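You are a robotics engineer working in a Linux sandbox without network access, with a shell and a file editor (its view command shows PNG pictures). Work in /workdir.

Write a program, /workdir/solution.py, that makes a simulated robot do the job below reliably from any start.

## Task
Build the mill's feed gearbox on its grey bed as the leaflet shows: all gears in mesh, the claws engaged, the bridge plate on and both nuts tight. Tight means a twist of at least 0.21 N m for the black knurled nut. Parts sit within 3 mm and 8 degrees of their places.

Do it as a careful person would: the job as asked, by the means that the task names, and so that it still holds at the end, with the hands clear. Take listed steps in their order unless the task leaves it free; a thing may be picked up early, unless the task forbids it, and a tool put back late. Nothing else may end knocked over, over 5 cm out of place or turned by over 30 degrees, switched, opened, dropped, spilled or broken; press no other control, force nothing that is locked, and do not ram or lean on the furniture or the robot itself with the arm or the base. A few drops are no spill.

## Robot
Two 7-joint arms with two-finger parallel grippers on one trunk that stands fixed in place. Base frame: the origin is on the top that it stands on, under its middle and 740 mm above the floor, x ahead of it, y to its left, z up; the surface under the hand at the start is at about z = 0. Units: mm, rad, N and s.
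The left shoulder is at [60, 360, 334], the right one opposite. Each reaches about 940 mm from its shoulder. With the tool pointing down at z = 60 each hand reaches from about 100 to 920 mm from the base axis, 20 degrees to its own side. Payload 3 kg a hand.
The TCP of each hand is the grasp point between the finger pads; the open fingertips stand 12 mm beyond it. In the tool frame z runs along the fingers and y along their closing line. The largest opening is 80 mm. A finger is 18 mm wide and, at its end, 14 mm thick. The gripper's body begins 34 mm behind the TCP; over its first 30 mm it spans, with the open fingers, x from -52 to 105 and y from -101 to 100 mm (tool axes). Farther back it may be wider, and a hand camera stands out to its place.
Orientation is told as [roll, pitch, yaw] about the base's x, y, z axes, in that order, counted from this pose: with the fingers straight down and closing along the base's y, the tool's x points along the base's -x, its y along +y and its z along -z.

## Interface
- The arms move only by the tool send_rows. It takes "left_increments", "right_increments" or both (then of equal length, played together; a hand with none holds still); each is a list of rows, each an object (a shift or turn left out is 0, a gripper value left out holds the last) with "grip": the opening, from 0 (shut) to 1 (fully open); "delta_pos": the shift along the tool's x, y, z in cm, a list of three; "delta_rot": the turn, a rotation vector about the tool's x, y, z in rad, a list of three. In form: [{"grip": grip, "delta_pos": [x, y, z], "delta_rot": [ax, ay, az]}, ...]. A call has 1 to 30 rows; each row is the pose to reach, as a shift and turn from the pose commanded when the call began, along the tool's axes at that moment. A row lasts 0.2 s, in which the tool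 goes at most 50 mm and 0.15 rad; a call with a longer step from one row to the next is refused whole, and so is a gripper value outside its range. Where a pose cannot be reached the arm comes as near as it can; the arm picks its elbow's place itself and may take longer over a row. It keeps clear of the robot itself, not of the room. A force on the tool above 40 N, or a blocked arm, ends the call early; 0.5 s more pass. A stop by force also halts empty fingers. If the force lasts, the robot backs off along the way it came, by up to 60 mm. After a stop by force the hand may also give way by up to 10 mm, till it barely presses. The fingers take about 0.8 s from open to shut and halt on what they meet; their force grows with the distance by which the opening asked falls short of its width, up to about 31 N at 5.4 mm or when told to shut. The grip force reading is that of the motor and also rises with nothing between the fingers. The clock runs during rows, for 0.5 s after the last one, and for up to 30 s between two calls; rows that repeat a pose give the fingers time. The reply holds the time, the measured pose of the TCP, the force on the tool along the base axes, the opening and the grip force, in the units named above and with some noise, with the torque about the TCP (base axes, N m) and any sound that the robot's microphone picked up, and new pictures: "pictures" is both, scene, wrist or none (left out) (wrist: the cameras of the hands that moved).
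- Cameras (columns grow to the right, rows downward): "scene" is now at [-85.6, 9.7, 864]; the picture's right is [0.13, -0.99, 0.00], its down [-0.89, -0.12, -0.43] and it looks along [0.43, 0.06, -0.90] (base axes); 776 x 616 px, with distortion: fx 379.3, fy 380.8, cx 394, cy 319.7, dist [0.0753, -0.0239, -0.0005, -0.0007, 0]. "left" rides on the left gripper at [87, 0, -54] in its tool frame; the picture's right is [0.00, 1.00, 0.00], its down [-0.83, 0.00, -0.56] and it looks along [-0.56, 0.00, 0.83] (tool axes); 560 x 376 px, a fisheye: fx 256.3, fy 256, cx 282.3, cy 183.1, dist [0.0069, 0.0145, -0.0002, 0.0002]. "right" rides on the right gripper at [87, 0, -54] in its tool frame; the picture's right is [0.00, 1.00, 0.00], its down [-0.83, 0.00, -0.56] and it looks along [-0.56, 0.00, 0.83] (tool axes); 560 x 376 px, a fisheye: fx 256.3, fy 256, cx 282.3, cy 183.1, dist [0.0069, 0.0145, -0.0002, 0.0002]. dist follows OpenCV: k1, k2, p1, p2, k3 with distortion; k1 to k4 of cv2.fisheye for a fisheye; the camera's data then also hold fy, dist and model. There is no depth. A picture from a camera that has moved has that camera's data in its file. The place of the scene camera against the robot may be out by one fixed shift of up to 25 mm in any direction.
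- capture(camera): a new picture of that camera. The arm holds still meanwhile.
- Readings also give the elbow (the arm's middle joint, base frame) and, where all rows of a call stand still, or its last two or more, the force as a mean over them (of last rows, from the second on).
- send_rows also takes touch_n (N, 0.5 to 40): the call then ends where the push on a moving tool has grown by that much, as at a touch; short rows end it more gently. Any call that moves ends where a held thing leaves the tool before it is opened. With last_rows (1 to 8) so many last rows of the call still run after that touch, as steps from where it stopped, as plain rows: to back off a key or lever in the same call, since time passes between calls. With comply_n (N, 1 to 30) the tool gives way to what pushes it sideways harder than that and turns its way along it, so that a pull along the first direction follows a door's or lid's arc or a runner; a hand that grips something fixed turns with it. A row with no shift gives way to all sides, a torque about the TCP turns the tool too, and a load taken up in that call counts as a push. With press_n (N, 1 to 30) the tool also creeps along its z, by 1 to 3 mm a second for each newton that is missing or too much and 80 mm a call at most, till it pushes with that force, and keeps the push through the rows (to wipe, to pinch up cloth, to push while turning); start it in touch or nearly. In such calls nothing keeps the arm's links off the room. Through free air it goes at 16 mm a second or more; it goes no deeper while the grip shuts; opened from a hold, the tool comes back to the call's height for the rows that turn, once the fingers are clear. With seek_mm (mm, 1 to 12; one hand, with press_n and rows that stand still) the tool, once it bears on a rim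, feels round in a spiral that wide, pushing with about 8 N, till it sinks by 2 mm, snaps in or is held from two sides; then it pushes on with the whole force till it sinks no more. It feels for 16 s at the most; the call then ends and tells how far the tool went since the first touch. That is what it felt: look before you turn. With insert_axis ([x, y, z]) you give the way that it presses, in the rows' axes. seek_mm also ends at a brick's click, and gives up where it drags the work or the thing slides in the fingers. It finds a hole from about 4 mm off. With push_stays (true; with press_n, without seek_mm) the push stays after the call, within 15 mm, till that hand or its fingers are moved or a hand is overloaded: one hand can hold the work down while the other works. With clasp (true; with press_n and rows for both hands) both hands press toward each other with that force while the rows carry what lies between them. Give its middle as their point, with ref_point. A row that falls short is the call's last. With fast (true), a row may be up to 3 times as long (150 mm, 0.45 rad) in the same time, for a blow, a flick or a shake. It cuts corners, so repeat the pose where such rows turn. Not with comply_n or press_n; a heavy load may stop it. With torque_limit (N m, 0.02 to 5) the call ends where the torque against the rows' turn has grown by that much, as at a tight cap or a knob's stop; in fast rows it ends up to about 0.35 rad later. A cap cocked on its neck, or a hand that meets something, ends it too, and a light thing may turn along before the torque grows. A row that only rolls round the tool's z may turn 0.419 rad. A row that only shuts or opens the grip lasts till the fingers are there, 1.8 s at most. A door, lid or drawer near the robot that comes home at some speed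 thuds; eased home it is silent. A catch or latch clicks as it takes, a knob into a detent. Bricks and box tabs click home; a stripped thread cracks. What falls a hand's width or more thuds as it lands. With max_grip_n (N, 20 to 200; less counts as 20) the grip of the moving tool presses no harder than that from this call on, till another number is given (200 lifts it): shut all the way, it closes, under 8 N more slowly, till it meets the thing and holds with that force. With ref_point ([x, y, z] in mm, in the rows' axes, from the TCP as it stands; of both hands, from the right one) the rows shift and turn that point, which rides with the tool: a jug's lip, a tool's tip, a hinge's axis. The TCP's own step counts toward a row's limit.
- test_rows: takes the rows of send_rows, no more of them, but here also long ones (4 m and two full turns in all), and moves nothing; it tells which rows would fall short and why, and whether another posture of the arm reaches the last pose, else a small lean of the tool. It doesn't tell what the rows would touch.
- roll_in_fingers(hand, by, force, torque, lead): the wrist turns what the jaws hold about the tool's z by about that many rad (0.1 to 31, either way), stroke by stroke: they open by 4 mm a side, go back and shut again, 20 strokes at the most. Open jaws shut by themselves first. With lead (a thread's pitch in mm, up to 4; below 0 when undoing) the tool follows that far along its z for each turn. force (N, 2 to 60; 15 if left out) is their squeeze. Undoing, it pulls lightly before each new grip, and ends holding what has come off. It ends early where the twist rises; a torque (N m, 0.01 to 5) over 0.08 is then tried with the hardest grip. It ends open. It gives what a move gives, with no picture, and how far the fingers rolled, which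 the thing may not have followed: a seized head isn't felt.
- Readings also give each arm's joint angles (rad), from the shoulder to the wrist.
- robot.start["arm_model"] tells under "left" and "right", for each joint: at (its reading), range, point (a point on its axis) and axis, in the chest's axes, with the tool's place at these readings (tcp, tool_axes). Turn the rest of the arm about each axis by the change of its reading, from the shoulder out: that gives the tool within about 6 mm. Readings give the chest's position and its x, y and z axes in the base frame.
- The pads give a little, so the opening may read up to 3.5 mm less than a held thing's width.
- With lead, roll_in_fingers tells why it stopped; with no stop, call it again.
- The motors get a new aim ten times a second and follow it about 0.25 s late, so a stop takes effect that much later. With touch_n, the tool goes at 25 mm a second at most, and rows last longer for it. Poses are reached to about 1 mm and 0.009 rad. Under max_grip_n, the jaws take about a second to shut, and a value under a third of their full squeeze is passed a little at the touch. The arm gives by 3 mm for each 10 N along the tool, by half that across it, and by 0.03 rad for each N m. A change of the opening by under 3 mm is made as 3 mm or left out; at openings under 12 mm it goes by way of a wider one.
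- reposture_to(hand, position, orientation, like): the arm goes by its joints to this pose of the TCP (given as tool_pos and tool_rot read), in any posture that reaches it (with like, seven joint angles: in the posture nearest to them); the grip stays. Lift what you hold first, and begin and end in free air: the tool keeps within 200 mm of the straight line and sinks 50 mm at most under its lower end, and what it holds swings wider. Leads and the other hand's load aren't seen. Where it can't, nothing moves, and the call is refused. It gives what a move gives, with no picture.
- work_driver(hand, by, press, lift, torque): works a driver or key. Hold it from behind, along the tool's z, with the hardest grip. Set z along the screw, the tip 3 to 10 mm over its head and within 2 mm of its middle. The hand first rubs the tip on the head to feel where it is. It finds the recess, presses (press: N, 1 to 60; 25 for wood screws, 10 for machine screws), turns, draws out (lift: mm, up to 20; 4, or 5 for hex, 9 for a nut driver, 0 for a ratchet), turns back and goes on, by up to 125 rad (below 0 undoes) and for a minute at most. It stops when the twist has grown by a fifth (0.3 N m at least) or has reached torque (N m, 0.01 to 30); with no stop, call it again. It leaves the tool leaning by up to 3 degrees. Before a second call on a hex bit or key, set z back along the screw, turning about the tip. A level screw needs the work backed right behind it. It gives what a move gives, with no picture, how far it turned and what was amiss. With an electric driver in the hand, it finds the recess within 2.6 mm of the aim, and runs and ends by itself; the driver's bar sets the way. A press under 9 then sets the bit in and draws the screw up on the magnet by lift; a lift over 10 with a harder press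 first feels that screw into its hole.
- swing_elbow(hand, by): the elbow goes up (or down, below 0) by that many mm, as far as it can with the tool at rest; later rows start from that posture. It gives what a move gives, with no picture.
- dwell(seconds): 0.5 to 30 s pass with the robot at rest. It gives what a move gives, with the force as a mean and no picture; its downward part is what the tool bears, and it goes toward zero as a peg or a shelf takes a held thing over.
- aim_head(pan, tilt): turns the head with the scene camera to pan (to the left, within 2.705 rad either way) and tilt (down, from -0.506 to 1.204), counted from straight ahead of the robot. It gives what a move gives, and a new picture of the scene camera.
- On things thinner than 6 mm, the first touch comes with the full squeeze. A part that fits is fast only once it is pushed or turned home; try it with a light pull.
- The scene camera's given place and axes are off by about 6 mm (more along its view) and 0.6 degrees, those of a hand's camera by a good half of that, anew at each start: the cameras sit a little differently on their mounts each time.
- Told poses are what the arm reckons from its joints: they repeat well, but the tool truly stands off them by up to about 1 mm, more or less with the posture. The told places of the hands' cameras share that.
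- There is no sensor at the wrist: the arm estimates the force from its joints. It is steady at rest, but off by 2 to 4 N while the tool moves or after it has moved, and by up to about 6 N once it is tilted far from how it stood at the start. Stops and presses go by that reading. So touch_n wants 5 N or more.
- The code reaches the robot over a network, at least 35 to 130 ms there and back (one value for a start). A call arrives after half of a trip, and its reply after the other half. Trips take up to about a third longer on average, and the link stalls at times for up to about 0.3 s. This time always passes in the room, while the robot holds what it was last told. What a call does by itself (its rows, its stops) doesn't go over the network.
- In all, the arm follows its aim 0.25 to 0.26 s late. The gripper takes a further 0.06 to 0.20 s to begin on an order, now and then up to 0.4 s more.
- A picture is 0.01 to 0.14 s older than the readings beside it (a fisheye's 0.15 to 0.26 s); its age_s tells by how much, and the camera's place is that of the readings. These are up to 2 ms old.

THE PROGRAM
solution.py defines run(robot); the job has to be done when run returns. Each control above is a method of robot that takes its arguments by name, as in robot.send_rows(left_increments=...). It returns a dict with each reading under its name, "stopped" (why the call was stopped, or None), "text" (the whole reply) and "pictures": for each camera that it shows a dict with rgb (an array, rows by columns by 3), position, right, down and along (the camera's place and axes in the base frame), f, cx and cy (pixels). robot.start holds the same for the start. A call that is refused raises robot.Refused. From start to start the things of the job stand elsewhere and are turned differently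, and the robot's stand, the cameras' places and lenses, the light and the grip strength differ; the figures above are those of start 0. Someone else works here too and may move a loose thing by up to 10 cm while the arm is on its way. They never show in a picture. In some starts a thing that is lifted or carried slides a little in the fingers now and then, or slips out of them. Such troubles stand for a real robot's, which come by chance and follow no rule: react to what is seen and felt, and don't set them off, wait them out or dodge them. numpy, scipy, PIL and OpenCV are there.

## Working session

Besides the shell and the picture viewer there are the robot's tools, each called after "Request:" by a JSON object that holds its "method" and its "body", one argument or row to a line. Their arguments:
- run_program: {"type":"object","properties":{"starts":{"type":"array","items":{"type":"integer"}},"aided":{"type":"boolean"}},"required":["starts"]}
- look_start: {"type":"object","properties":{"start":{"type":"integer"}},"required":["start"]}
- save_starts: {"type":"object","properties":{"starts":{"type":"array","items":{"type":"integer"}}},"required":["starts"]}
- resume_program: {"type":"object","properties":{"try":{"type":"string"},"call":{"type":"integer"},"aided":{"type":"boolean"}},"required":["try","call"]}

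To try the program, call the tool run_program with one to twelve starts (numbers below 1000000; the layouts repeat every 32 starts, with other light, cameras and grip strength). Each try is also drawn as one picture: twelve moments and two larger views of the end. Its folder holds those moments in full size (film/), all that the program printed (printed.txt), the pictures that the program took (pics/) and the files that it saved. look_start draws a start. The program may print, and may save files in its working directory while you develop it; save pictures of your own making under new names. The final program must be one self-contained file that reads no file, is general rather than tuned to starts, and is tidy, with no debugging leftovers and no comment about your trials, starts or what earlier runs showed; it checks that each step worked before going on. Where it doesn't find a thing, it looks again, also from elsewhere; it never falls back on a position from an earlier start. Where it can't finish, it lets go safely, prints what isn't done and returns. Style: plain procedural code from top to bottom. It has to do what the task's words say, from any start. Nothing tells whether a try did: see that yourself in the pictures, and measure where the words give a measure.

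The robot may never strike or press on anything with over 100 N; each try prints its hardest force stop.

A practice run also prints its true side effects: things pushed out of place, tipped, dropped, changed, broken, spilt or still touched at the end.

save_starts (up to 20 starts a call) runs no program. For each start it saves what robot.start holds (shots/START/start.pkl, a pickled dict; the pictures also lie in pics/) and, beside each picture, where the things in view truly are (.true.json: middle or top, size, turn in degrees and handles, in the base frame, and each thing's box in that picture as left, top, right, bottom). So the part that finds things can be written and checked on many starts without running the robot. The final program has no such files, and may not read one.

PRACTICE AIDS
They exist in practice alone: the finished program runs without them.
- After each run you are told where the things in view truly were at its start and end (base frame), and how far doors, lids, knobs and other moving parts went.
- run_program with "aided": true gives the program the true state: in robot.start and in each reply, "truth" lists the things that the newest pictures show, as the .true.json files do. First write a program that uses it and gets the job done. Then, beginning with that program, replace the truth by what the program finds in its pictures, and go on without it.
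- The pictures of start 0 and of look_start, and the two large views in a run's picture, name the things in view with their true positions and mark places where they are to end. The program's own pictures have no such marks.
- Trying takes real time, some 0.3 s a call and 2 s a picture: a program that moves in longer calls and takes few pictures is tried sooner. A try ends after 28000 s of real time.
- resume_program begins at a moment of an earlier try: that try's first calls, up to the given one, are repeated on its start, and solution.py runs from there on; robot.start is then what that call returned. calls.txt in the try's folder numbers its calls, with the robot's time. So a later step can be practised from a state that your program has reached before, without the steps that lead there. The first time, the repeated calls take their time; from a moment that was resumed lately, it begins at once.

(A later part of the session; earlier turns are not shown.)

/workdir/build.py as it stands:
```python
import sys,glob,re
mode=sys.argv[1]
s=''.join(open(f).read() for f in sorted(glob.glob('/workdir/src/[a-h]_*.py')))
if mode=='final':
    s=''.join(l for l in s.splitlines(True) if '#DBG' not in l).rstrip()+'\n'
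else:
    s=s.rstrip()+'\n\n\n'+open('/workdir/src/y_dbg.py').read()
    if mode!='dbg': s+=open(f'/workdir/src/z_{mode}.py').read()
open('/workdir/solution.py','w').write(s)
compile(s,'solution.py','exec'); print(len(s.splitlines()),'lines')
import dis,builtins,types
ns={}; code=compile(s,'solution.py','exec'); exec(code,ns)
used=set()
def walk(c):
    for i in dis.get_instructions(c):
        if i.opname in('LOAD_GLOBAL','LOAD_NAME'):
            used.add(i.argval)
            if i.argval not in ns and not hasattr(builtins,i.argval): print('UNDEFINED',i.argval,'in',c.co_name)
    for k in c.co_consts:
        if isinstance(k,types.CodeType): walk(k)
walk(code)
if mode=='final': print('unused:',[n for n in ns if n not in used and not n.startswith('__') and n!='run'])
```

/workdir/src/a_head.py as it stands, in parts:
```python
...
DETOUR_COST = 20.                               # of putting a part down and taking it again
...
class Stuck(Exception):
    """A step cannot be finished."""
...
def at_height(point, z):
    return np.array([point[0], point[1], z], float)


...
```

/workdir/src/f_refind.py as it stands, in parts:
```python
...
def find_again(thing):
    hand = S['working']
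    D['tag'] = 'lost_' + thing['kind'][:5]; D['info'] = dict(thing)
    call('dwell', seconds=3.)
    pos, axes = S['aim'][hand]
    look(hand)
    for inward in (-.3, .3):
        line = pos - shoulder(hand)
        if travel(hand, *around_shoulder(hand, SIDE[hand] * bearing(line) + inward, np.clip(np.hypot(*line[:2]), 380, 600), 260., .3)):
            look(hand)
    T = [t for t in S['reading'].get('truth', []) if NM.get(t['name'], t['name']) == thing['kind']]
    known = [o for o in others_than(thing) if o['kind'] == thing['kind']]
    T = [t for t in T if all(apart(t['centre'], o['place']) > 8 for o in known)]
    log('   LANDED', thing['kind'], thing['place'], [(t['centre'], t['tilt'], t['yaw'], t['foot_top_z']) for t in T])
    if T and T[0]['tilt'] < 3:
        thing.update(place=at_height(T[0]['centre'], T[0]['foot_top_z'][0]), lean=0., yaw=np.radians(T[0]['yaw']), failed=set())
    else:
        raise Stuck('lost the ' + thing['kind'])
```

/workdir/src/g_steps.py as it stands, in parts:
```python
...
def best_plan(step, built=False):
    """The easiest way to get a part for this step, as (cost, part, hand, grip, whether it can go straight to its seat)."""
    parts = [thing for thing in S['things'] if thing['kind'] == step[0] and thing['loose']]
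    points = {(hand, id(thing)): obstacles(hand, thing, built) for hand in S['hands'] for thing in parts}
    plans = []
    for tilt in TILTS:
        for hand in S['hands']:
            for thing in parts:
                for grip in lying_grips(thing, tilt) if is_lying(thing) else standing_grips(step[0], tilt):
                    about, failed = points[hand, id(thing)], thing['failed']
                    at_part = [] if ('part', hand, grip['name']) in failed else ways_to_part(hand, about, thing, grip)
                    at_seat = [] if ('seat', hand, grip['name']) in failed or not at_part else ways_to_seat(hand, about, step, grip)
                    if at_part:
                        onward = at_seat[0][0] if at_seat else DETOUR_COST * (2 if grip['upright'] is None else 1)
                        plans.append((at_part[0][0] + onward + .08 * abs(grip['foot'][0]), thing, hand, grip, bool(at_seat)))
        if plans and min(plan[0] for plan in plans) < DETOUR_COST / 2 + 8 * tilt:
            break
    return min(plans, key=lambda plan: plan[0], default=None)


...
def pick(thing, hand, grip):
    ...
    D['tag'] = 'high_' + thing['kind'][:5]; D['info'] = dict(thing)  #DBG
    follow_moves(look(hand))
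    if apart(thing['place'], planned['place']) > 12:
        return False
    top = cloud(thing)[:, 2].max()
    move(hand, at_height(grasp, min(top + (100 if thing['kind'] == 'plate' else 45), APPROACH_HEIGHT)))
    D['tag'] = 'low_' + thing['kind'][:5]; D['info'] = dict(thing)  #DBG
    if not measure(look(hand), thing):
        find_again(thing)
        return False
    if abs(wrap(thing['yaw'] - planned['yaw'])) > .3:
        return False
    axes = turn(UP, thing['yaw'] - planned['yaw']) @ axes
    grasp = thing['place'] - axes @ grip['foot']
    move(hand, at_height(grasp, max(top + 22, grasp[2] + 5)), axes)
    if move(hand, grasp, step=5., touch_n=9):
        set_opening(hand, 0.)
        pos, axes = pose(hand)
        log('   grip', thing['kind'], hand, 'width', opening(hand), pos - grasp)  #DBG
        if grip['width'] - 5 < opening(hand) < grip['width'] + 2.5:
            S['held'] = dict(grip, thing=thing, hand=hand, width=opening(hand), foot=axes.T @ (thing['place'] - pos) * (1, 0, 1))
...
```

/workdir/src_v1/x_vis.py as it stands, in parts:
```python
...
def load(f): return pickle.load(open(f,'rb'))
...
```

Request:
{"method": "run_program", "body": {
  "starts": [64],
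  "aided": true
}}

```text
start 64: the program ran to its end; ended at 472 s after 322 calls; force stops 0; side effects: fg spacer on the floor; picture: runs/031_start64/film.png
truly, at the start (base frame, mm): flanged bush middle [502.0, 222.0, 24.0], turned -8.0 degrees; black gear middle [432.0, -227.0, 21.0], turned -122.0 degrees; steel gear middle [469.0, 13.0, 12.0], turned -164.0 degrees; brass gear middle [216.0, -275.0, 12.0], turned 147.0 degrees; short spacer middle [241.0, -96.0, 12.0], turned 103.0 degrees; cream gear middle [357.0, -55.0, 9.0], turned 50.0 degrees; blue pillar middle [417.0, 114.0, 24.0], turned -20.0 degrees; blue pillar middle [375.0, 176.0, 24.0], turned -37.0 degrees; bridge plate middle [503.0, -209.0, 5.0], turned 91.0 degrees; black knurled nut middle [372.0, -221.0, 9.0], turned 86.0 degrees; black knurled nut middle [339.0, -324.0, 9.0], turned -27.0 degrees; gearbox leaflet middle [631.0, 50.0, 133.0], turned -90.0 degrees; red handwheel middle [402.0, -440.0, 34.0], turned -90.0 degrees; graduated dial middle [252.0, -400.0, 10.0], turned -90.0 degrees; axle stand middle [321.0, 311.0, 10.0], turned -88.0 degrees; handwheel leaflet middle [631.0, -630.0, 133.0], turned -90.0 degrees
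truly, at the end (base frame, mm): steel axle middle [267.0, 5.0, 43.0], turned -101.0 degrees; flanged bush middle [267.0, 57.0, 44.0], turned -143.0 degrees; steel axle middle [267.0, 57.0, 43.0], turned -102.0 degrees; flanged bush middle [267.0, 110.0, 44.0], turned 14.0 degrees; steel axle middle [267.0, 110.0, 43.0], turned -88.0 degrees; flanged bush middle [267.0, 5.0, 44.0], turned 150.0 degrees; black gear middle [267.0, 111.0, 45.0], turned -63.0 degrees; steel gear middle [267.0, 57.0, 36.0], turned 91.0 degrees; brass gear middle [216.0, -275.0, 12.0], turned 147.0 degrees; cream gear middle [357.0, -55.0, 9.0], turned 50.0 degrees; blue pillar middle [417.0, 114.0, 24.0], turned -20.0 degrees; blue pillar middle [375.0, 176.0, 24.0], turned -37.0 degrees; bridge plate middle [503.0, -209.0, 5.0], turned 91.0 degrees; black knurled nut middle [372.0, -221.0, 9.0], turned 86.0 degrees; black knurled nut middle [339.0, -324.0, 9.0], turned -27.0 degrees; graduated dial middle [252.0, -400.0, 10.0], turned -90.0 degrees
Stopped: lost the spacer. Not done: spacer, brass gear, cream gear, pillar, pillar, plate, nut, nut.
```

```bash
cd /workdir && cat runs/031_start64/log.txt | cut -c1-200
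```

```text
bed 0.652096688747406 [258.  51.   0.] 1.5707963267948966
mount left 22 [-6.17  4.18  2.  ] [-6.93 12.07  0.28] [267.31  57.78] 1.5712 px [0.1  0.31 0.41]
studs left [7.34897967800498, 3.041651412844658]
mount right 24 [-3.7   1.94 -1.86] [-3.86  0.75  3.74] [267.85  58.21] 1.571 px [0.15 0.44 0.83]
studs right [7.610087247565389, 3.3004503324627876]
stock stand [320.   309.78   0.  ] 0.65 err 1.6
stock plate [ 502.   -208.22    0.  ] 0.77 err 1.3
stock cream gear [358.   -54.22   0.  ] 0.79 err 1.3
stock steel gear [470.    13.78   0.  ] 0.53 err 1.3
stock brass gear [ 216.   -274.22    0.  ] 0.42 err 0.8
stock bush [502.   221.78   0.  ] 0.55 err 0.2
stock bush [ 96.   195.78   0.  ] 0.52 err 2.1
stock bush [174.   123.78   0.  ] 0.50 err 1.3
stock pillar [374.   175.78   0.  ] 0.70 err 1.0
stock pillar [416.   113.78   0.  ] 0.47 err 1.0
stock spacer [242.   -94.22   0.  ] 0.70 err 2.0
stock black gear [ 432.   -226.22    0.  ] 0.50 err 0.8
stock nut [ 340.   -324.22    0.  ] 0.66 err 1.0
stock nut [ 372.   -220.22    0.  ] 0.65 err 0.8
SAVE survey t 138.8
plate later 7.955040873528208
('axle', 52.5, 5.0) right (10.0, 0.0, 0.0, None) [321.17 269.79   6.  ] cost 3.0 True t 138.8
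   fit axle [323.07 271.09   6.  ] moved [1.9 1.3 0. ] score 0.76 truth 1.1
   grip axle right width 9.2 [0.33 0.11 0.  ]
   held axle [-0.55  0.93 -0.  ] tilt 0 width 0.0
   down [0.35 0.01 4.8 ]  [-1.0, -1.4, 3.5]
   truth [([267.0, 110.0, 43.0], [5.0, 81.0], 0, -88.0)]
SAVE step1 t 178.3
('axle', 0.0, 5.0) right (10.0, 0.0, 0.0, None) [320.   309.78   6.  ] cost 3.1 True t 178.3
   fit axle [321.3  310.88   6.  ] moved [1.3 1.1 0. ] score 0.75 truth 0.3
   grip axle right width 9.2 [0.   0.12 0.1 ]
   held axle [-0.15  0.83 -0.1 ] tilt 0 width 0.0
   down [ 0.25 -0.19  5.2 ] stopped in row 15  [-0.1, -0.7, 1.2]
   truth [([267.0, 58.0, 43.0], [5.0, 81.0], 0, -103.0)]
SAVE step2 t 208.2
('axle', -52.5, 5.0) right (10.0, 0.0, 0.0, None) [318.83 349.76   6.  ] cost 3.3 True t 208.2
   fit axle [319.43 349.56   6.  ] moved [ 0.6 -0.2  0. ] score 0.68 truth 0.6
   grip axle right width 9.2 [ 0.37 -0.06  0.1 ]
   held axle [ 0.97  0.88 -1.2 ] tilt 0 width 0.0
   down [ 0.12 -0.58  6.1 ] stopped in row 15  [-0.9, -0.5, 2.1]
   truth [([267.0, 5.0, 43.0], [5.0, 81.0], 0, -102.0)]
SAVE step3 t 240.6
('bush', 52.5, 20.0) right (16.0, 0.0, 0.0, None) [174.   123.78   0.  ] cost 5.9 True t 240.6
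   fit bush [172.9  123.58   0.  ] moved [-1.1 -0.2  0. ] score 0.94 truth 0.6
   grip bush right width 15.2 [-0.5  -0.28  0.5 ]
   held bush [0.42 0.93 0.2 ] tilt 0 width 0.0
   down [ 0.28 -0.41 19.8 ]  [-1.8, -2.0, 2.8]
   truth [([267.0, 110.0, 44.0], [20.0, 67.0], 0, 14.0)]
SAVE step4 t 276.1
('bush', 0.0, 20.0) left (16.0, 0.0, 0.0, None) [502.   221.78   0.  ] cost 4.9 True t 276.1
   fit bush [501.8  222.38   0.  ] moved [-0.2  0.6  0. ] score 0.94 truth 0.4
   grip bush left width 15.5 [ 0.1  -0.18 -0.2 ]
   held bush [ 0.92 -0.14  0.3 ] tilt 0 width 0.0
   down [ 0.25 -0.02 20.1 ] stopped in row 9 ( [2.0, 1.8, -0.3]
   truth [([267.0, 57.0, 44.0], [20.0, 67.0], 0, -143.0)]
SAVE step5 t 319.9
('bush', -52.5, 20.0) left (16.0, 0.7, 0.0, None) [ 96.   195.78   0.  ] cost 14.8 True t 319.9
   fit bush [ 93.6  195.48   0.  ] moved [-2.4 -0.3  0. ] score 0.88 truth 0.6
   grip bush left width 15.5 [-0.02 -0.86  0.22]
   held bush [ 0.42 -0.37  0.2 ] tilt 0 width 0.0
   down [-0.2   0.39 19.6 ] stopped in row 8 ( [-1.4, 1.0, -0.8]
   truth [([267.0, 5.0, 44.0], [20.0, 67.0], 0, 150.0)]
SAVE step6 t 357.8
('black gear', 52.5, 24.0) right (24.0, 0.0, 0.0, None) [ 432.   -226.22    0.  ] cost 4.3 True t 357.8
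   fit black gear [ 432.2  -227.22    0.  ] moved [ 0.2 -1.   0. ] score 0.62 truth 0.3
   grip black gear right width 24.8 [-0.3  -0.08  0.3 ]
   held black gear [ 0.96  0.53 -0.7 ] tilt 0 width 0.0
   down [-0.32 -0.27 24.  ] stopped in row 7 ( [-1.0, -1.3, -0.1]
   truth [([267.0, 111.0, 45.0], [24.0, 66.0], 0, -62.0)]
SAVE step7 t 395.7
('steel gear', 0.0, 24.0) left (27.0, 0.0, 0.0, None) [470.    13.78   0.  ] cost 11.8 True t 395.7
   fit steel gear [468.1   13.68   0.  ] moved [-1.9 -0.1  0. ] score 0.58 truth 1.1
   grip steel gear left width 27.7 [ 0.4   0.02 -0.  ]
   SLID steel gear [1.09 0.13 2.7 ] tilt 0 width 0.0
   down [ 0.22 -0.09 24.  ] stopped in row 7 ( [-0.3, 1.9, -3.9]
   truth [([267.0, 57.0, 36.0], [24.0, 47.0], 0, 91.0)]
SAVE step8 t 441.0
('spacer', -52.5, 24.0) left (24.0, 0.2, 0.0, None) [242.   -94.22   0.  ] cost 28.0 True t 441.0
   fit spacer [241.8  -95.32   0.  ] moved [-0.2 -1.1  0. ] score 0.88 truth 1.0
   grip spacer left width 23.8 [ 0.2   0.52 -0.45]
   STOP send_rows stopped in row 4 (left hand): the held thing left the tool; the commanded pose is now the measured one [array([ 144.9, -853. ,  379.7]), array([241.5, -95. , 160.6])]
DROPPED spacer [241.55 -95.58 133.5 ] 455.8 stopped in row 4 (left hand): the held thing left the tool; the commanded pose is now the measured one
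   LANDED spacer [241.55 -95.58 133.5 ] [([-340.0, -160.0, -727.0], 90, -174.0, [-740.0, -714.0])]
```

```bash
cd /workdir && ls runs/031_start64/film runs/031_start64/*.pkl | tail -22; tail -22 runs/031_start64/calls.txt; python3 - <<'E'
import pickle,glob
for f in sorted(glob.glob('runs/031_start64/v*lost*.pkl')):
    d=pickle.load(open(f,'rb')); print(f,d['r']['t'],[(t['centre'],t['tilt'],t['yaw']) for t in d['truth'] if 'spacer' in t['name']], d['r']['text'][:200])
E
```

```text
runs/031_start64/v059_low_steel.pkl
runs/031_start64/v060_held_steel.pkl
runs/031_start64/v061_set_steel.pkl
runs/031_start64/v062_high_space.pkl
runs/031_start64/v063_low_space.pkl
runs/031_start64/v064_lost_space.pkl
runs/031_start64/v065_lost_space.pkl
runs/031_start64/v066_lost_space.pkl

runs/031_start64/film:
00_0s.png
01_22s.png
02_45s.png
03_76s.png
04_99s.png
05_123s.png
06_157s.png
07_195s.png
08_245s.png
09_321s.png
10_398s.png
11_472s.png
301 444.8 s test_rows
302 445.6 s send_rows
303 447.0 s send_rows
304 448.0 s send_rows
305 449.4 s send_rows
306 450.4 s send_rows
307 451.3 s send_rows
308 452.7 s send_rows
309 454.5 s send_rows
310 455.8 s send_rows
311 456.7 s send_rows
312 460.3 s dwell
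313 461.3 s send_rows
314 462.1 s send_rows
315 464.6 s reposture_to
316 465.6 s send_rows
317 467.0 s reposture_to
318 467.1 s test_rows
319 468.5 s send_rows
320 469.6 s send_rows
321 471.0 s send_rows
322 471.8 s send_rows
runs/031_start64/v064_lost_space.pkl 461.3 [([-340.0, -160.0, -727.0], 90, -174.0)] t: 461.3
left_tool_pos: [242.0, -95.0, 164.8]
left_tool_rot: [0.0, 0.201, -1.574]
left_wrist_force: [1.5, 0.8, -1.1]
left_mean force: [1.34, 0.69, -1.04]
left_torque: [-0.13, 0.21, -0.05]
left_gripper
runs/031_start64/v065_lost_space.pkl 465.6 [([-340.0, -160.0, -727.0], 90, -174.0)] t: 465.6
left_tool_pos: [368.0, -21.3, 259.7]
left_tool_rot: [0.0, 0.302, -0.892]
left_wrist_force: [-0.4, -0.9, -0.4]
left_mean force: [-0.24, -0.88, -0.19]
left_torque: [0.01, -0.03, 0.07]
left_grip
runs/031_start64/v066_lost_space.pkl 469.6 [([-340.0, -160.0, -727.0], 90, -174.0)] t: 469.6
left_tool_pos: [99.0, -128.2, 260.5]
left_tool_rot: [0.004, 0.304, -1.491]
left_wrist_force: [2.5, 2.9, -0.9]
left_mean force: [2.49, 2.52, -1.02]
left_torque: [-0.21, 0.41, 0.02]
left_grippe
```

View /workdir/runs/031_start64/film.png

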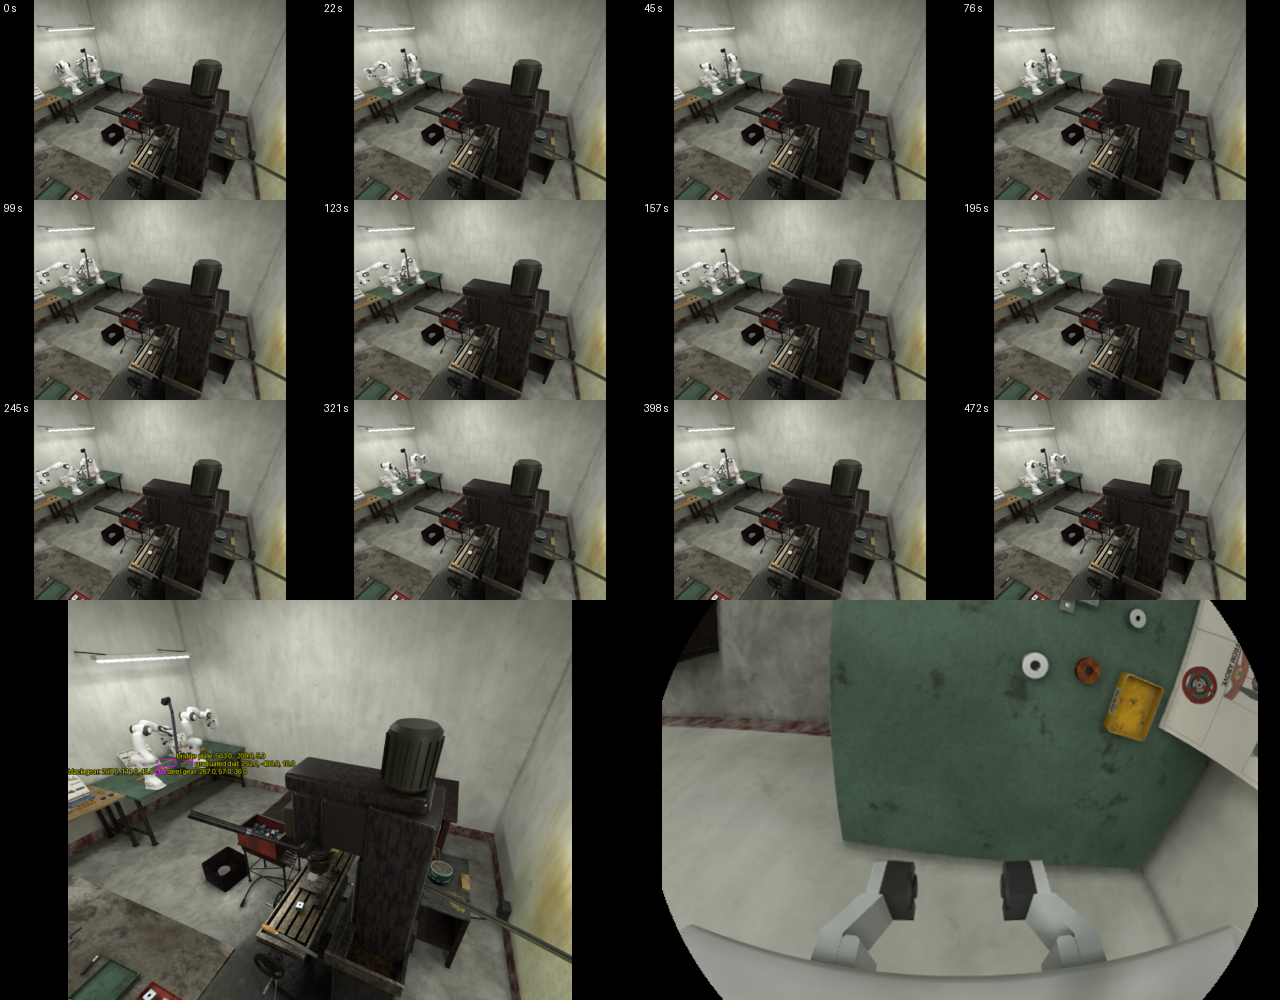

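```bash
cd /workdir && python3 - <<'E'
s=open('src/g_steps.py').read()
s=s.replace("onward = at_seat[0][0] if at_seat else DETOUR_COST * (2 if grip['upright'] is None else 1)","onward = min(at_seat[0][0] / 2, DETOUR_COST / 2) if at_seat else DETOUR_COST * (2 if grip['upright'] is None else 1)")
s=s.replace("< DETOUR_COST / 2 + 8 * tilt:","< .75 * DETOUR_COST + 8 * tilt:")
s=s.replace("""        find_again(thing)
    return False


def make""","""        find_again(thing)
    return not thing['loose']


def make""")
open('src/g_steps.py','w').write(s)
s=open('src/f_refind.py').read()
s=s.replace("        raise Stuck('lost the ' + thing['kind'])","        thing.update(loose=False, place=at_height(T[0]['centre'], 0) if T else np.array([2000., 0, 0]))")
open('src/f_refind.py','w').write(s)
E
python3 build.py dbg
```

```text
1311 lines
```

Request:
{"method": "run_program", "body": {
  "starts": [66,67,68,69,70,71],
  "aided": true
}}

```text
start 66: the program ran to its end; ended at 1130 s after 656 calls; force stops 0; side effects: none; picture: runs/032_start66/film.png
truly, at the start (base frame, mm): steel axle middle [354.0, 318.0, 44.0], turned -92.0 degrees; flanged bush middle [440.0, 203.0, 24.0], turned 65.0 degrees; steel axle middle [353.0, 278.0, 44.0], turned -92.0 degrees; flanged bush middle [499.0, 366.0, 24.0], turned -110.0 degrees; steel axle middle [351.0, 238.0, 44.0], turned -92.0 degrees; flanged bush middle [85.0, 93.0, 24.0], turned -113.0 degrees; black gear middle [206.0, -275.0, 21.0], turned 156.0 degrees; steel gear middle [43.0, -199.0, 12.0], turned 62.0 degrees; brass gear middle [318.0, -244.0, 12.0], turned 35.0 degrees; short spacer middle [382.0, -329.0, 12.0], turned -17.0 degrees; cream gear middle [118.0, 24.0, 9.0], turned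 95.0 degrees; blue pillar middle [518.0, 263.0, 24.0], turned 81.0 degrees; blue pillar middle [231.0, 358.0, 24.0], turned 17.0 degrees; bridge plate middle [419.0, -54.0, 5.0], turned -73.0 degrees; black knurled nut middle [330.0, 8.0, 9.0], turned 102.0 degrees; black knurled nut middle [406.0, -250.0, 9.0], turned 153.0 degrees
truly, at the end (base frame, mm): steel axle middle [267.0, -45.0, 43.0], turned -168.0 degrees; flanged bush middle [267.0, 61.0, 44.0], turned 18.0 degrees; steel axle middle [267.0, 7.0, 43.0], turned -101.0 degrees; flanged bush middle [267.0, 7.0, 44.0], turned -162.0 degrees; steel axle middle [267.0, 60.0, 43.0], turned -104.0 degrees; flanged bush middle [267.0, -44.0, 44.0], turned 119.0 degrees; black gear middle [267.0, 61.0, 45.0], turned -1.0 degrees; steel gear middle [266.0, 7.0, 36.0], turned 97.0 degrees; brass gear middle [266.0, 8.0, 54.0], turned 78.0 degrees; cream gear middle [267.0, -44.0, 56.0], turned -151.0 degrees; blue pillar middle [267.0, 107.0, 44.0], turned 81.0 degrees; blue pillar middle [267.0, -108.0, 44.0], turned -78.0 degrees; bridge plate middle [267.0, 1.0, 72.0], turned -90.0 degrees; black knurled nut middle [267.0, -107.0, 86.0], turned 160.0 degrees; black knurled nut middle [389.0, -239.0, 15.0], turned -120.0 degrees; gearbox leaflet middle [620.0, -55.0, 133.0], turned -92.0 degrees
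The gearbox is built.

start 67: the program ran to its end; ended at 1072 s after 601 calls; force stops 0; side effects: none; picture: runs/032_start67/film.png
truly, at the start (base frame, mm): flanged bush middle [445.0, 179.0, 24.0], turned -19.0 degrees; steel axle middle [301.0, 195.0, 44.0], turned -53.0 degrees; flanged bush middle [526.0, 245.0, 24.0], turned 19.0 degrees; steel axle middle [325.0, 163.0, 44.0], turned -53.0 degrees; flanged bush middle [340.0, 352.0, 24.0], turned 47.0 degrees; black gear middle [349.0, -218.0, 21.0], turned 168.0 degrees; brass gear middle [393.0, -290.0, 12.0], turned 123.0 degrees; short spacer middle [338.0, -20.0, 12.0], turned -56.0 degrees; blue pillar middle [445.0, -192.0, 24.0], turned 85.0 degrees; bridge plate middle [397.0, -26.0, 5.0], turned -85.0 degrees; black knurled nut middle [338.0, -139.0, 9.0], turned 84.0 degrees; black knurled nut middle [344.0, -432.0, 9.0], turned 108.0 degrees; gearbox leaflet middle [625.0, -104.0, 133.0], turned -95.0 degrees; axle stand middle [301.0, 195.0, 10.0], turned -53.0 degrees
truly, at the end (base frame, mm): steel axle middle [267.0, -95.0, 43.0], turned -83.0 degrees; flanged bush middle [483.0, 199.0, 10.0], turned -66.0 degrees; steel axle middle [267.0, -42.0, 43.0], turned -99.0 degrees; steel axle middle [267.0, 10.0, 43.0], turned -97.0 degrees; flanged bush middle [328.0, 375.0, 10.0], turned 56.0 degrees; black gear middle [267.0, 11.0, 41.0], turned 169.0 degrees; steel gear middle [267.0, -42.0, 36.0], turned 152.0 degrees; brass gear middle [267.0, -42.0, 54.0], turned 163.0 degrees; cream gear middle [266.0, -95.0, 52.0], turned -121.0 degrees; blue pillar middle [267.0, -158.0, 44.0], turned 37.0 degrees; blue pillar middle [453.0, -160.0, 11.0], turned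 -11.0 degrees; bridge plate middle [267.0, -50.0, 73.0], turned -90.0 degrees; black knurled nut middle [346.0, -127.0, 9.0], turned -109.0 degrees; black knurled nut middle [267.0, 58.0, 82.0], turned 59.0 degrees; gearbox leaflet middle [625.0, -104.0, 133.0], turned -95.0 degrees; graduated dial middle [252.0, -500.0, 10.0], turned -90.0 degrees
The gearbox is built.

start 68: the program ran to its end; ended at 812 s after 548 calls; force stops 0; side effects: none; picture: runs/032_start68/film.png
truly, at the start (base frame, mm): steel axle middle [183.0, 247.0, 44.0], turned -79.0 degrees; flanged bush middle [420.0, 184.0, 24.0], turned 118.0 degrees; steel axle middle [190.0, 207.0, 44.0], turned -79.0 degrees; flanged bush middle [258.0, 154.0, 24.0], turned -72.0 degrees; steel axle middle [198.0, 168.0, 44.0], turned -79.0 degrees; flanged bush middle [431.0, -178.0, 24.0], turned 34.0 degrees; black gear middle [231.0, -307.0, 21.0], turned 16.0 degrees; steel gear middle [324.0, -283.0, 12.0], turned 37.0 degrees; brass gear middle [456.0, -259.0, 12.0], turned -166.0 degrees; short spacer middle [413.0, -434.0, 12.0], turned 166.0 degrees; cream gear middle [78.0, -182.0, 9.0], turned 93.0 degrees; blue pillar middle [433.0, 125.0, 24.0], turned -80.0 degrees; blue pillar middle [492.0, 161.0, 24.0], turned 50.0 degrees; bridge plate middle [340.0, -57.0, 5.0], turned -92.0 degrees; black knurled nut middle [346.0, 176.0, 9.0], turned 113.0 degrees; black knurled nut middle [138.0, -52.0, 9.0], turned -129.0 degrees
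truly, at the end (base frame, mm): steel axle middle [267.0, -95.0, 43.0], turned 146.0 degrees; flanged bush middle [267.0, -42.0, 44.0], turned 107.0 degrees; steel axle middle [267.0, -42.0, 43.0], turned -123.0 degrees; flanged bush middle [267.0, -94.0, 44.0], turned -118.0 degrees; steel axle middle [267.0, 10.0, 43.0], turned -109.0 degrees; flanged bush middle [267.0, 10.0, 44.0], turned 35.0 degrees; black gear middle [267.0, 10.0, 45.0], turned -166.0 degrees; steel gear middle [267.0, -42.0, 36.0], turned 11.0 degrees; brass gear middle [267.0, -42.0, 59.0], turned -141.0 degrees; cream gear middle [267.0, -94.0, 56.0], turned 66.0 degrees; blue pillar middle [267.0, 57.0, 44.0], turned -66.0 degrees; blue pillar middle [267.0, -158.0, 44.0], turned 19.0 degrees; bridge plate middle [340.0, -57.0, 5.0], turned -92.0 degrees; black knurled nut middle [346.0, 176.0, 9.0], turned 113.0 degrees; black knurled nut middle [138.0, -52.0, 9.0], turned -129.0 degrees; gearbox leaflet middle [640.0, -80.0, 133.0], turned -92.0 degrees
Stopped: no way to take the plate. Not done: plate, nut, nut.

start 69: the program ran to its end; ended at 676 s after 467 calls; force stops 0; side effects: none; picture: runs/032_start69/film.png
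truly, at the start (base frame, mm): steel axle middle [291.0, 241.0, 44.0], turned -113.0 degrees; flanged bush middle [504.0, 44.0, 24.0], turned -7.0 degrees; steel axle middle [275.0, 204.0, 44.0], turned -113.0 degrees; flanged bush middle [406.0, 245.0, 24.0], turned 73.0 degrees; steel axle middle [260.0, 167.0, 44.0], turned -113.0 degrees; flanged bush middle [368.0, 381.0, 24.0], turned 87.0 degrees; black gear middle [417.0, -129.0, 21.0], turned -88.0 degrees; steel gear middle [168.0, -223.0, 12.0], turned -153.0 degrees; brass gear middle [196.0, -340.0, 12.0], turned -21.0 degrees; short spacer middle [517.0, -331.0, 12.0], turned -153.0 degrees; cream gear middle [316.0, -363.0, 9.0], turned -74.0 degrees; blue pillar middle [89.0, -22.0, 24.0], turned -93.0 degrees; blue pillar middle [143.0, 197.0, 24.0], turned -84.0 degrees; bridge plate middle [341.0, -51.0, 5.0], turned -89.0 degrees; black knurled nut middle [301.0, -248.0, 9.0], turned -93.0 degrees; black knurled nut middle [184.0, 9.0, 9.0], turned -93.0 degrees
truly, at the end (base frame, mm): steel axle middle [267.0, -95.0, 43.0], turned -158.0 degrees; flanged bush middle [267.0, -95.0, 44.0], turned -112.0 degrees; steel axle middle [267.0, -42.0, 43.0], turned -100.0 degrees; flanged bush middle [267.0, 10.0, 44.0], turned 43.0 degrees; steel axle middle [267.0, 10.0, 43.0], turned -99.0 degrees; flanged bush middle [267.0, -42.0, 44.0], turned 43.0 degrees; black gear middle [267.0, 11.0, 45.0], turned -87.0 degrees; steel gear middle [267.0, -42.0, 36.0], turned -93.0 degrees; brass gear middle [267.0, -42.0, 54.0], turned 130.0 degrees; cream gear middle [267.0, -95.0, 56.0], turned -59.0 degrees; blue pillar middle [267.0, 57.0, 44.0], turned 13.0 degrees; blue pillar middle [267.0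, -158.0, 44.0], turned -99.0 degrees; bridge plate middle [341.0, -51.0, 5.0], turned -89.0 degrees; black knurled nut middle [301.0, -248.0, 9.0], turned -93.0 degrees; black knurled nut middle [184.0, 9.0, 9.0], turned -93.0 degrees; gearbox leaflet middle [636.0, -84.0, 133.0], turned -91.0 degrees
Stopped: no way to take the plate. Not done: plate, nut, nut.

start 70: the program ran to its end; ended at 1206 s after 661 calls; force stops 0; side effects: none; picture: runs/032_start70/film.png
truly, at the start (base frame, mm): steel axle middle [214.0, 327.0, 44.0], turned -84.0 degrees; flanged bush middle [381.0, 418.0, 24.0], turned -73.0 degrees; steel axle middle [218.0, 287.0, 44.0], turned -84.0 degrees; flanged bush middle [475.0, 252.0, 24.0], turned -152.0 degrees; steel axle middle [222.0, 247.0, 44.0], turned -84.0 degrees; flanged bush middle [381.0, 292.0, 24.0], turned -146.0 degrees; steel gear middle [327.0, -137.0, 12.0], turned 35.0 degrees; short spacer middle [180.0, -77.0, 12.0], turned 179.0 degrees; cream gear middle [447.0, -79.0, 9.0], turned 63.0 degrees; blue pillar middle [321.0, 311.0, 24.0], turned 147.0 degrees; blue pillar middle [111.0, 61.0, 24.0], turned -10.0 degrees; bridge plate middle [383.0, 108.0, 5.0], turned -88.0 degrees; black knurled nut middle [457.0, 105.0, 9.0], turned -160.0 degrees; black knurled nut middle [175.0, 25.0, 9.0], turned 112.0 degrees; gearbox leaflet middle [631.0, 47.0, 133.0], turned -89.0 degrees; axle stand middle [218.0, 287.0, 10.0], turned -84.0 degrees
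truly, at the end (base frame, mm): steel axle middle [267.0, 5.0, 43.0], turned -71.0 degrees; steel axle middle [267.0, 57.0, 43.0], turned -101.0 degrees; steel axle middle [267.0, 110.0, 43.0], turned -128.0 degrees; black gear middle [267.0, 110.0, 45.0], turned -45.0 degrees; steel gear middle [267.0, 57.0, 36.0], turned -10.0 degrees; brass gear middle [267.0, 57.0, 54.0], turned 104.0 degrees; cream gear middle [268.0, 6.0, 56.0], turned 124.0 degrees; blue pillar middle [267.0, -58.0, 44.0], turned 117.0 degrees; blue pillar middle [267.0, 158.0, 44.0], turned -130.0 degrees; bridge plate middle [267.0, 50.0, 72.0], turned -90.0 degrees; black knurled nut middle [267.0, 158.0, 86.0], turned 8.0 degrees; black knurled nut middle [267.0, -58.0, 86.0], turned 123.0 degrees; gearbox leaflet middle [631.0, 47.0, 133.0], turned -89.0 degrees; graduated dial middle [252.0, -400.0, 10.0], turned -90.0 degrees; axle stand middle [217.0, 286.0, 10.0], turned -84.0 degrees
The gearbox is built.

start 71: the program ran to its end; ended at 1286 s after 675 calls; force stops 0; side effects: none; picture: runs/032_start71/film.png
truly, at the start (base frame, mm): steel axle middle [55.0, 219.0, 44.0], turned -66.0 degrees; flanged bush middle [120.0, 68.0, 24.0], turned 8.0 degrees; steel axle middle [71.0, 182.0, 44.0], turned -66.0 degrees; flanged bush middle [281.0, 54.0, 24.0], turned -12.0 degrees; steel axle middle [88.0, 146.0, 44.0], turned -66.0 degrees; flanged bush middle [439.0, 152.0, 24.0], turned -69.0 degrees; black gear middle [445.0, -274.0, 21.0], turned 80.0 degrees; steel gear middle [236.0, -311.0, 12.0], turned -35.0 degrees; brass gear middle [119.0, -109.0, 12.0], turned -153.0 degrees; short spacer middle [432.0, -89.0, 12.0], turned 80.0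 degrees; cream gear middle [396.0, -186.0, 9.0], turned -74.0 degrees; blue pillar middle [376.0, 243.0, 24.0], turned 96.0 degrees; blue pillar middle [253.0, 300.0, 24.0], turned 77.0 degrees; bridge plate middle [336.0, 31.0, 5.0], turned -92.0 degrees; black knurled nut middle [245.0, 250.0, 9.0], turned 119.0 degrees; black knurled nut middle [159.0, -210.0, 9.0], turned 159.0 degrees
truly, at the end (base frame, mm): steel axle middle [217.0, -45.0, 43.0], turned 11.0 degrees; steel axle middle [217.0, 7.0, 43.0], turned -79.0 degrees; steel axle middle [217.0, 60.0, 43.0], turned -67.0 degrees; black gear middle [217.0, 61.0, 45.0], turned 125.0 degrees; steel gear middle [217.0, 7.0, 36.0], turned 85.0 degrees; brass gear middle [217.0, 7.0, 54.0], turned 81.0 degrees; cream gear middle [217.0, -44.0, 56.0], turned -29.0 degrees; blue pillar middle [217.0, 108.0, 44.0], turned 67.0 degrees; blue pillar middle [217.0, -108.0, 44.0], turned 17.0 degrees; bridge plate middle [217.0, 0.0, 72.0], turned -90.0 degrees; black knurled nut middle [217.0, 108.0, 86.0], turned 148.0 degrees; black knurled nut middle [217.0, -107.0, 86.0], turned 132.0 degrees; axle stand middle [72.0, 183.0, 10.0], turned -66.0 degrees; gearbox leaflet middle [587.0, 12.0, 133.0], turned -92.0 degrees; graduated dial middle [202.0, -450.0, 10.0], turned -90.0 degrees
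The gearbox is built.
```

```bash
cd /workdir; for r in runs/032_*; do echo == $r; grep -E "DROPPED|LANDED|SEEK|FAILED|SLID [^s]|SLID spacer|MOVED|plate later|put down|refused|SOUND|turned|pull" $r/log.txt | cut -c1-170; done
```

```text
== runs/032_start66
plate later 3.1352066469552766
   put down steel gear [439.74 168.05   0.  ] 0.0 9.089515922346102
   SEEK [266.08   5.    40.9 ] t: 567.9 left_tool_pos: [145.2, 852.8, 380.0] left_tool_rot: [0.002, 0.002, 1.396] left_wrist_force: [1.0, 1.3, 0.6] left_mean force: [0.93
   put down cream gear [440.56 168.49   0.  ] 0.0 2.2157855659956773
DROPPED pillar [517.72 264.65 123.7 ] 701.8 stopped in row 4 (left hand): the held thing left the tool; the commanded pose is now the measured one
   LANDED pillar [517.72 264.65 123.7 ] [([520.0, 263.0, 24.0], 0, 96.0, [0.0, 48.0])]
DROPPED pillar [230.62 358.5   86.5 ] 764.0 stopped in row 3 (left hand): the held thing left the tool; the commanded pose is now the measured one
   LANDED pillar [230.62 358.5   86.5 ] [([233.0, 362.0, 24.0], 0, 11.0, [0.0, 48.0])]
DROPPED nut [ 405.61 -250.24  106.1 ] 873.4 stopped in row 3 (right hand): the held thing left the tool; the commanded pose is now the measured one
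   LANDED nut [ 405.61 -250.24  106.1 ] [([389.0, -239.0, 15.0], 90, -120.0, [0.0, 30.0])]
   pull True [0. 0. 0.] [-1.8, -0.3, 0.7]
   turned 38.1 2
== runs/032_start67
plate later 7.735960340105647
DROPPED bush [445.35 180.14  96.3 ] 261.6 stopped in row 4 (left hand): the held thing left the tool; the commanded pose is now the measured one
   LANDED bush [445.35 180.14  96.3 ] [([483.0, 199.0, 10.0], 96, -66.0, [-10.0, 30.0])]
DROPPED bush [369.52 352.84 153.5 ] 327.1 stopped in row 2 (left hand): the held thing left the tool; the commanded pose is now the measured one
   LANDED bush [369.52 352.84 153.5 ] [([328.0, 375.0, 10.0], 96, 56.0, [-7.0, 28.0])]
DROPPED pillar [ 445.02 -192.47   96.5 ] 552.2 stopped in row 4 (right hand): the held thing left the tool; the commanded pose is now the measured one
   LANDED pillar [ 445.02 -192.47   96.5 ] [([453.0, -160.0, 11.0], 90, -11.0, [-1.0, 22.0])]
   LANDED nut [ 344.   -430.31    0.  ] [([409.0, -411.0, 9.0], 0, 110.0, [0.0, 17.0])]
   pull True [0. 0. 0.] [0.7, 1.1, 0.0]
   turned 59.5 2
DROPPED nut [ 337.5 -138.4  147.5] 1060.4 None
   LANDED nut [ 337.5 -138.4  147.5] [([346.0, -127.0, 9.0], 180, -109.0, [0.0, 17.0])]
== runs/032_start68
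plate later None
   put down brass gear [ 440.65 -201.73    0.  ] 0.0 0.8607465459060689
   put down cream gear [ 420.49 -261.89    0.  ] 0.0 3.1943956577527803
   put down cream gear [ 440.36 -181.54    0.  ] 0.0 0.9372664195084798
== runs/032_start69
plate later None
   put down steel gear [420.42 157.57   0.  ] 0.0 4.698972152260625
   put down brass gear [ 440.07 -202.69    0.  ] 0.0 6.576856672059391
   SEEK [266.74 -43.24  41.6 ] t: 544.9 left_tool_pos: [144.8, 852.4, 380.1] left_tool_rot: [0.004, -0.002, 1.4] left_wrist_force: [1.5, 0.5, -0.7] left_mean force: [1.53
   refused left [ 354.3 -362.8  195.4] [266.94 -95.   195.  ] [ 0.66  1.3   1.28  0.92 -1.18  1.51 -0.26] [ 0.79  0.07  0.35  2.38 -0.04  0.69 -0.4 ] it found no way ther
   refused left [323.5 197.3 195. ] [ 274.3  -157.37  195.  ] [ 0.31 -0.16  0.23  2.6   0.05  1.25 -0.  ] [ 1.61  0.55 -0.44  1.69  0.02  1.47 -0.4 ] it found no way ther
   refused left [237.4 -37.1 259.9] [ 274.3  -157.37  195.  ] [ 2.45  0.2  -1.26  2.15 -0.02  1.44 -0.41] [ 1.61  0.55 -0.44  1.69  0.02  1.47 -0.4 ] it found no way ther
== runs/032_start70
plate later 13.06971448507003
   SLID axle [-2.55 -0.4   0.2 ] tilt 0 width 0.0
   put down cream gear [ 400.48 -121.87    0.  ] 0.0 0.6821448440392497
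   pull True [0. 0. 0.] [0.2, -0.4, -0.5]
   turned 38.1 2
   pull True [0. 0. 0.] [-0.4, 0.3, -0.5]
   turned 38.0 2
== runs/032_start71
plate later 10.872444556886544
   put down steel gear [ 419.66 -331.06    0.  ] 0.0 3.267263411934503
   pull True [0. 0. 0.] [-0.4, -0.2, 0.3]
   turned 38.4 2
   pull True [0. 0. 0.] [-1.9, -1.1, 0.2]
   turned 40.0 2
```

```bash
cd /workdir && grep -A32 "^('brass gear'" runs/032_start68/log.txt | cut -c1-150 | head -42; echo; grep -B7 -A4 SEEK runs/032_start66/log.txt | cut -c1-150;  grep -B6 -A4 SEEK runs/032_start69/log.txt | cut -c1-150; grep -A36 "^('nut'" runs/032_start70/log.txt | cut -c1-170 | head -30
```

```text
('brass gear', 0.0, 42.0) right (44.0, 0.0, 0.0, None) [ 456.   -258.12    0.  ] cost 1.5 True t 501.6
   fit brass gear [ 454.9  -258.12    0.  ] moved [-1.1  0.   0. ] score 0.84 truth 1.4
   grip brass gear right width 44.0 [ 0.2   0.22 -0.7 ]
   held brass gear [ 0.71  0.46 -0.8 ] tilt 0 width 0.0
   down [ 0.08 -0.42 58.8 ] stopped in row 20  [-0.3, -0.6, 0.1]
   down [-0.15 -0.02 58.3 ] stopped in row 4 ( [-0.4, -1.7, 0.5]
   down [ 0.58  0.08 58.5 ] stopped in row 5 ( [-0.3, -0.2, 0.3]
   down [0.65 0.27 0.5 ]  [-1.0, -1.3, 3.0]
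   put down brass gear [ 440.65 -201.73    0.  ] 0.0 0.8607465459060689
('brass gear', 0.0, 42.0) right (44.0, 0.0, 0.0, None) [ 440.65 -201.73    0.  ] cost 1.5 True t 550.5
   fit brass gear [ 440.65 -201.53    0.  ] moved [0.  0.2 0. ] score 0.83 truth 0.6
   grip brass gear right width 44.0 [0.05 0.03 0.  ]
   held brass gear [0.25 0.18 0.  ] tilt 0 width 0.0
   down [ 0.23 -0.05 49.9 ] stopped in row 24  [-0.6, 0.1, -0.4]
   down [ 0.5   0.03 49.8 ] stopped in row 5 ( [-0.7, -1.0, -1.0]
   down [-0.85 -0.45 49.6 ] stopped in row 4 ( [-0.8, -1.0, -0.5]
   truth [([267.0, -42.0, 62.0], [48.0, 75.0], 4, -146.0)]
SAVE step10 t 588.6
('cream gear', -52.5, 47.0) right (69.0, 0.55, 0.0, None) [  80.   -180.12    0.  ] cost 24.6 False t 588.6
   fit cream gear [  77.5  -181.92    0.  ] moved [-2.5 -1.8  0. ] score 0.74 truth 0.5
   grip cream gear right width 68.5 [ 0.2  -0.38  0.07]
   down [ 0.49  0.1  -0.1 ]  [-1.1, -1.5, 3.0]
   put down cream gear [ 420.49 -261.89    0.  ] 0.0 3.1943956577527803
('cream gear', -52.5, 47.0) right (69.0, 0.0, 0.0, None) [ 420.49 -261.89    0.  ] cost 1.6 True t 618.9
   fit cream gear [ 420.39 -262.09    0.  ] moved [-0.1 -0.2  0. ] score 0.67 truth 0.4
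   grip cream gear right width 68.8 [0.11 0.29 0.  ]
   held cream gear [ 0.58  0.94 -0.3 ] tilt 0 width 0.0
   down [ 0.34 -0.69 58.8 ] stopped in row 19  [0.1, 0.0, 0.9]
   down [-0.13  0.45 58.6 ] stopped in row 5 ( [0.3, -2.0, 0.1]
   down [ 0.07  0.06 58.4 ] stopped in row 5 ( [0.0, -0.9, -0.9]
   down [ 0.16 -0.43 58.5 ] stopped in row 5 ( [-0.5, -1.8, 0.0]
   down [ 0.16 -0.07 54.3 ] stopped in row 7 ( [0.0, -0.5, -0.1]
   down [-0.06 -0.09 58.2 ] stopped in row 5 ( [-0.3, -1.4, 0.8]
   down [-0.02  0.41 53.7 ] stopped in row 8 ( [-0.9, 0.3, -1.0]
   down [ 0.08 -0.22 57.8 ] stopped in row 5 ( [-0.4, -1.5, 0.7]
   down [ 0.36  0.45 -0.7 ]  [-1.0, -0.6, 2.7]
   put down cream gear [ 440.36 -181.54    0.  ] 0.0 0.9372664195084798
('cream gear', -52.5, 47.0) right (27.0, 0.0, 0.0, None) [ 440.36 -181.54    0.  ] cost 1.8 True t 681.3
   fit cream gear [ 439.86 -181.54    0.  ] moved [-0.5  0.   0. ] score 0.65 truth 0.5
   grip cream gear right width 26.5 [ 0.64 -0.46  0.  ]
   held cream gear [ 0.1   0.26 -0.8 ] tilt 0 width 0.0
   down [ 0.14 -0.57 59.2 ] stopped in row 20  [-1.0, -1.5, -0.3]

   truth [([267.0, -44.0, 36.0], [24.0, 47.0], 0, 13.0)]
SAVE step9 t 518.4
('brass gear', 0.0, 42.0) right (44.0, 0.0, 0.0, None) [ 318.   -243.66    0.  ] cost 2.7 True t 518.4
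   fit brass gear [ 316.7  -244.56    0.  ] moved [-1.3 -0.9  0. ] score 0.83 truth 1.4
   grip brass gear right width 43.5 [-0.4   0.06 -0.2 ]
   held brass gear [ 0.66  0.1  -0.3 ] tilt 0 width 0.0
   down [ 0.38  0.39 66.8 ] stopped in row 15  [-1.4, -0.9, -1.3]
   SEEK [266.08   5.    40.9 ] t: 567.9 left_tool_pos: [145.2, 852.8, 380.0] left_tool_rot: [0.002, 0.002, 1.396] left_wrist_force: [1.0, 1.3, 0.6] le
   down [-0.32 -0.1  40.9 ]  [3.4, 3.0, 4.7]
   truth [([267.0, 7.0, 54.0], [42.0, 66.0], 0, 79.0)]
SAVE step10 t 574.3
('cream gear', -52.5, 47.0) right (27.0, 0.0, 0.0, None) [118.    24.34   0.  ] cost 1.6 True t 574.3
('brass gear', 0.0, 42.0) right (44.0, 0.0, 0.0, None) [ 440.07 -202.69    0.  ] cost 1.5 True t 515.9
   fit brass gear [ 439.07 -203.19    0.  ] moved [-1.  -0.5  0. ] score 0.82 truth 0.9
   grip brass gear right width 43.5 [ 0.13 -0.21  0.1 ]
   held brass gear [ 1.26 -0.62  0.2 ] tilt 0 width 0.0
   down [-0.21 -0.08 65.4 ] stopped in row 17  [-0.1, -1.9, -1.2]
   STOP send_rows stopped in row 5 (right hand): it sank and bears again, or is held from two sides; the commanded pose is now the measured one [array
   SEEK [266.74 -43.24  41.6 ] t: 544.9 left_tool_pos: [144.8, 852.4, 380.1] left_tool_rot: [0.004, -0.002, 1.4] left_wrist_force: [1.5, 0.5, -0.7] le
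   down [ 0.1  0.3 41.6] stopped in row 2 ( [-1.1, -1.6, 1.5]
   truth [([267.0, -42.0, 54.0], [42.0, 66.0], 0, 130.0)]
SAVE step10 t 550.5
('cream gear', -52.5, 47.0) left (69.0, 0.0, 0.0, None) [ 314.   -362.56    0.  ] cost 4.2 True t 550.5
('nut', 100.0, 78.0) right (29.0, 0.0, 0.0, None) [456.   105.97   0.  ] cost 3.8 True t 696.7
   fit nut [456.7  105.27   0.  ] moved [ 0.7 -0.7  0. ] score 0.78 truth 0.4
   grip nut right width 29.4 [-0.1   0.23 -0.1 ]
   held nut [ 0.69  0.54 -0.  ] tilt 0 width 0.0
   down [ 0.6   0.12 85.  ] stopped in row 13  [-0.1, 0.0, 1.1]
   stroke 2.99 of 3.00 [267.4 157.6 101.4]  [0.2, -0.1, 0.2] [0.03, 0.19, 0.06] 32.3
   pull True [0. 0. 0.] [0.2, -0.4, -0.5]
   stroke 3.01 of 3.00 [267.  157.4 100.9]  [-2.4, -2.3, 0.4] [0.01, -0.14, 0.03] 32.2
   stroke 3.01 of 3.00 [266.6 157.2 100.3]  [-2.1, -5.3, 0.2] [0.25, 0.03, -0.03] 31.6
   stroke 3.01 of 3.00 [267.1 157.4  99.9]  [-0.9, -4.8, 1.3] [0.16, 0.12, -0.02] 31.7
   stroke 3.01 of 3.00 [267.3 157.6  99.7]  [-0.1, -4.6, 3.0] [0.08, -0.05, 0.01] 31.7
   stroke 3.01 of 3.00 [267.  157.4  98.3]  [-0.4, -2.3, 1.3] [-0.11, -0.07, -0.02] 32.1
   stroke 3.01 of 3.00 [266.8 157.3  97.9]  [-3.3, -4.3, 0.5] [0.27, -0.07, -0.01] 31.9
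   stroke 3.01 of 3.00 [266.8 157.2  97.2]  [1.0, -4.1, 0.6] [0.16, 0.08, -0.04] 32.1
   stroke 3.01 of 3.00 [266.9 157.4  96.9]  [-0.5, -5.6, 1.4] [0.28, -0.02, -0.06] 32.8
   stroke 3.01 of 3.00 [267.4 157.3  96.5]  [0.2, -5.1, -0.2] [0.33, 0.05, -0.06] 32.2
      nut [([267.0, 158.0, 88.0], [79.0, 96.0], 0, 110.0)]
   stroke 3.00 of 3.00 [267.3 157.4  95.7]  [-0.8, -4.3, 1.6] [0.27, 0.06, 0.1] 31.7
      nut [([267.0, 158.0, 87.0], [78.0, 95.0], 0, -62.0)]
   stroke 3.01 of 3.00 [266.9 157.4  95.2]  [-1.6, -3.4, 1.4] [0.15, 0.16, 0.04] 32.3
      nut [([267.0, 158.0, 86.0], [78.0, 95.0], 0, 126.0)]
   stroke 1.96 of 3.00 [267.2 158.   94.7] stopped in row 18 (right hand): the torq [-0.7, -0.4, -2.0] [0.11, 0.01, -0.01] 31.6
      nut [([267.0, 158.0, 86.0], [77.0, 94.0], 0, 18.0)]
   stroke 0.09 of 3.00 [267.7 157.9  94.8] stopped in row 3 (right hand): the torqu [-1.5, -0.9, 2.5] [0.05, -0.13, 0.09] 31.9
      nut [([267.0, 158.0, 86.0], [77.0, 94.0], 0, 8.0)]
   turned 38.1 2
   truth [([267.0, 158.0, 86.0], [77.0, 94.0], 0, 8.0)]
SAVE step15 t 950.9
('nut', -115.0, 78.0) left (29.0, 0.0, 0.0, None) [176.    25.97   0.  ] cost 5.7 True t 950.9
   fit nut [176.    25.37   0.  ] moved [ 0.  -0.6  0. ] score 0.80 truth 1.1
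```

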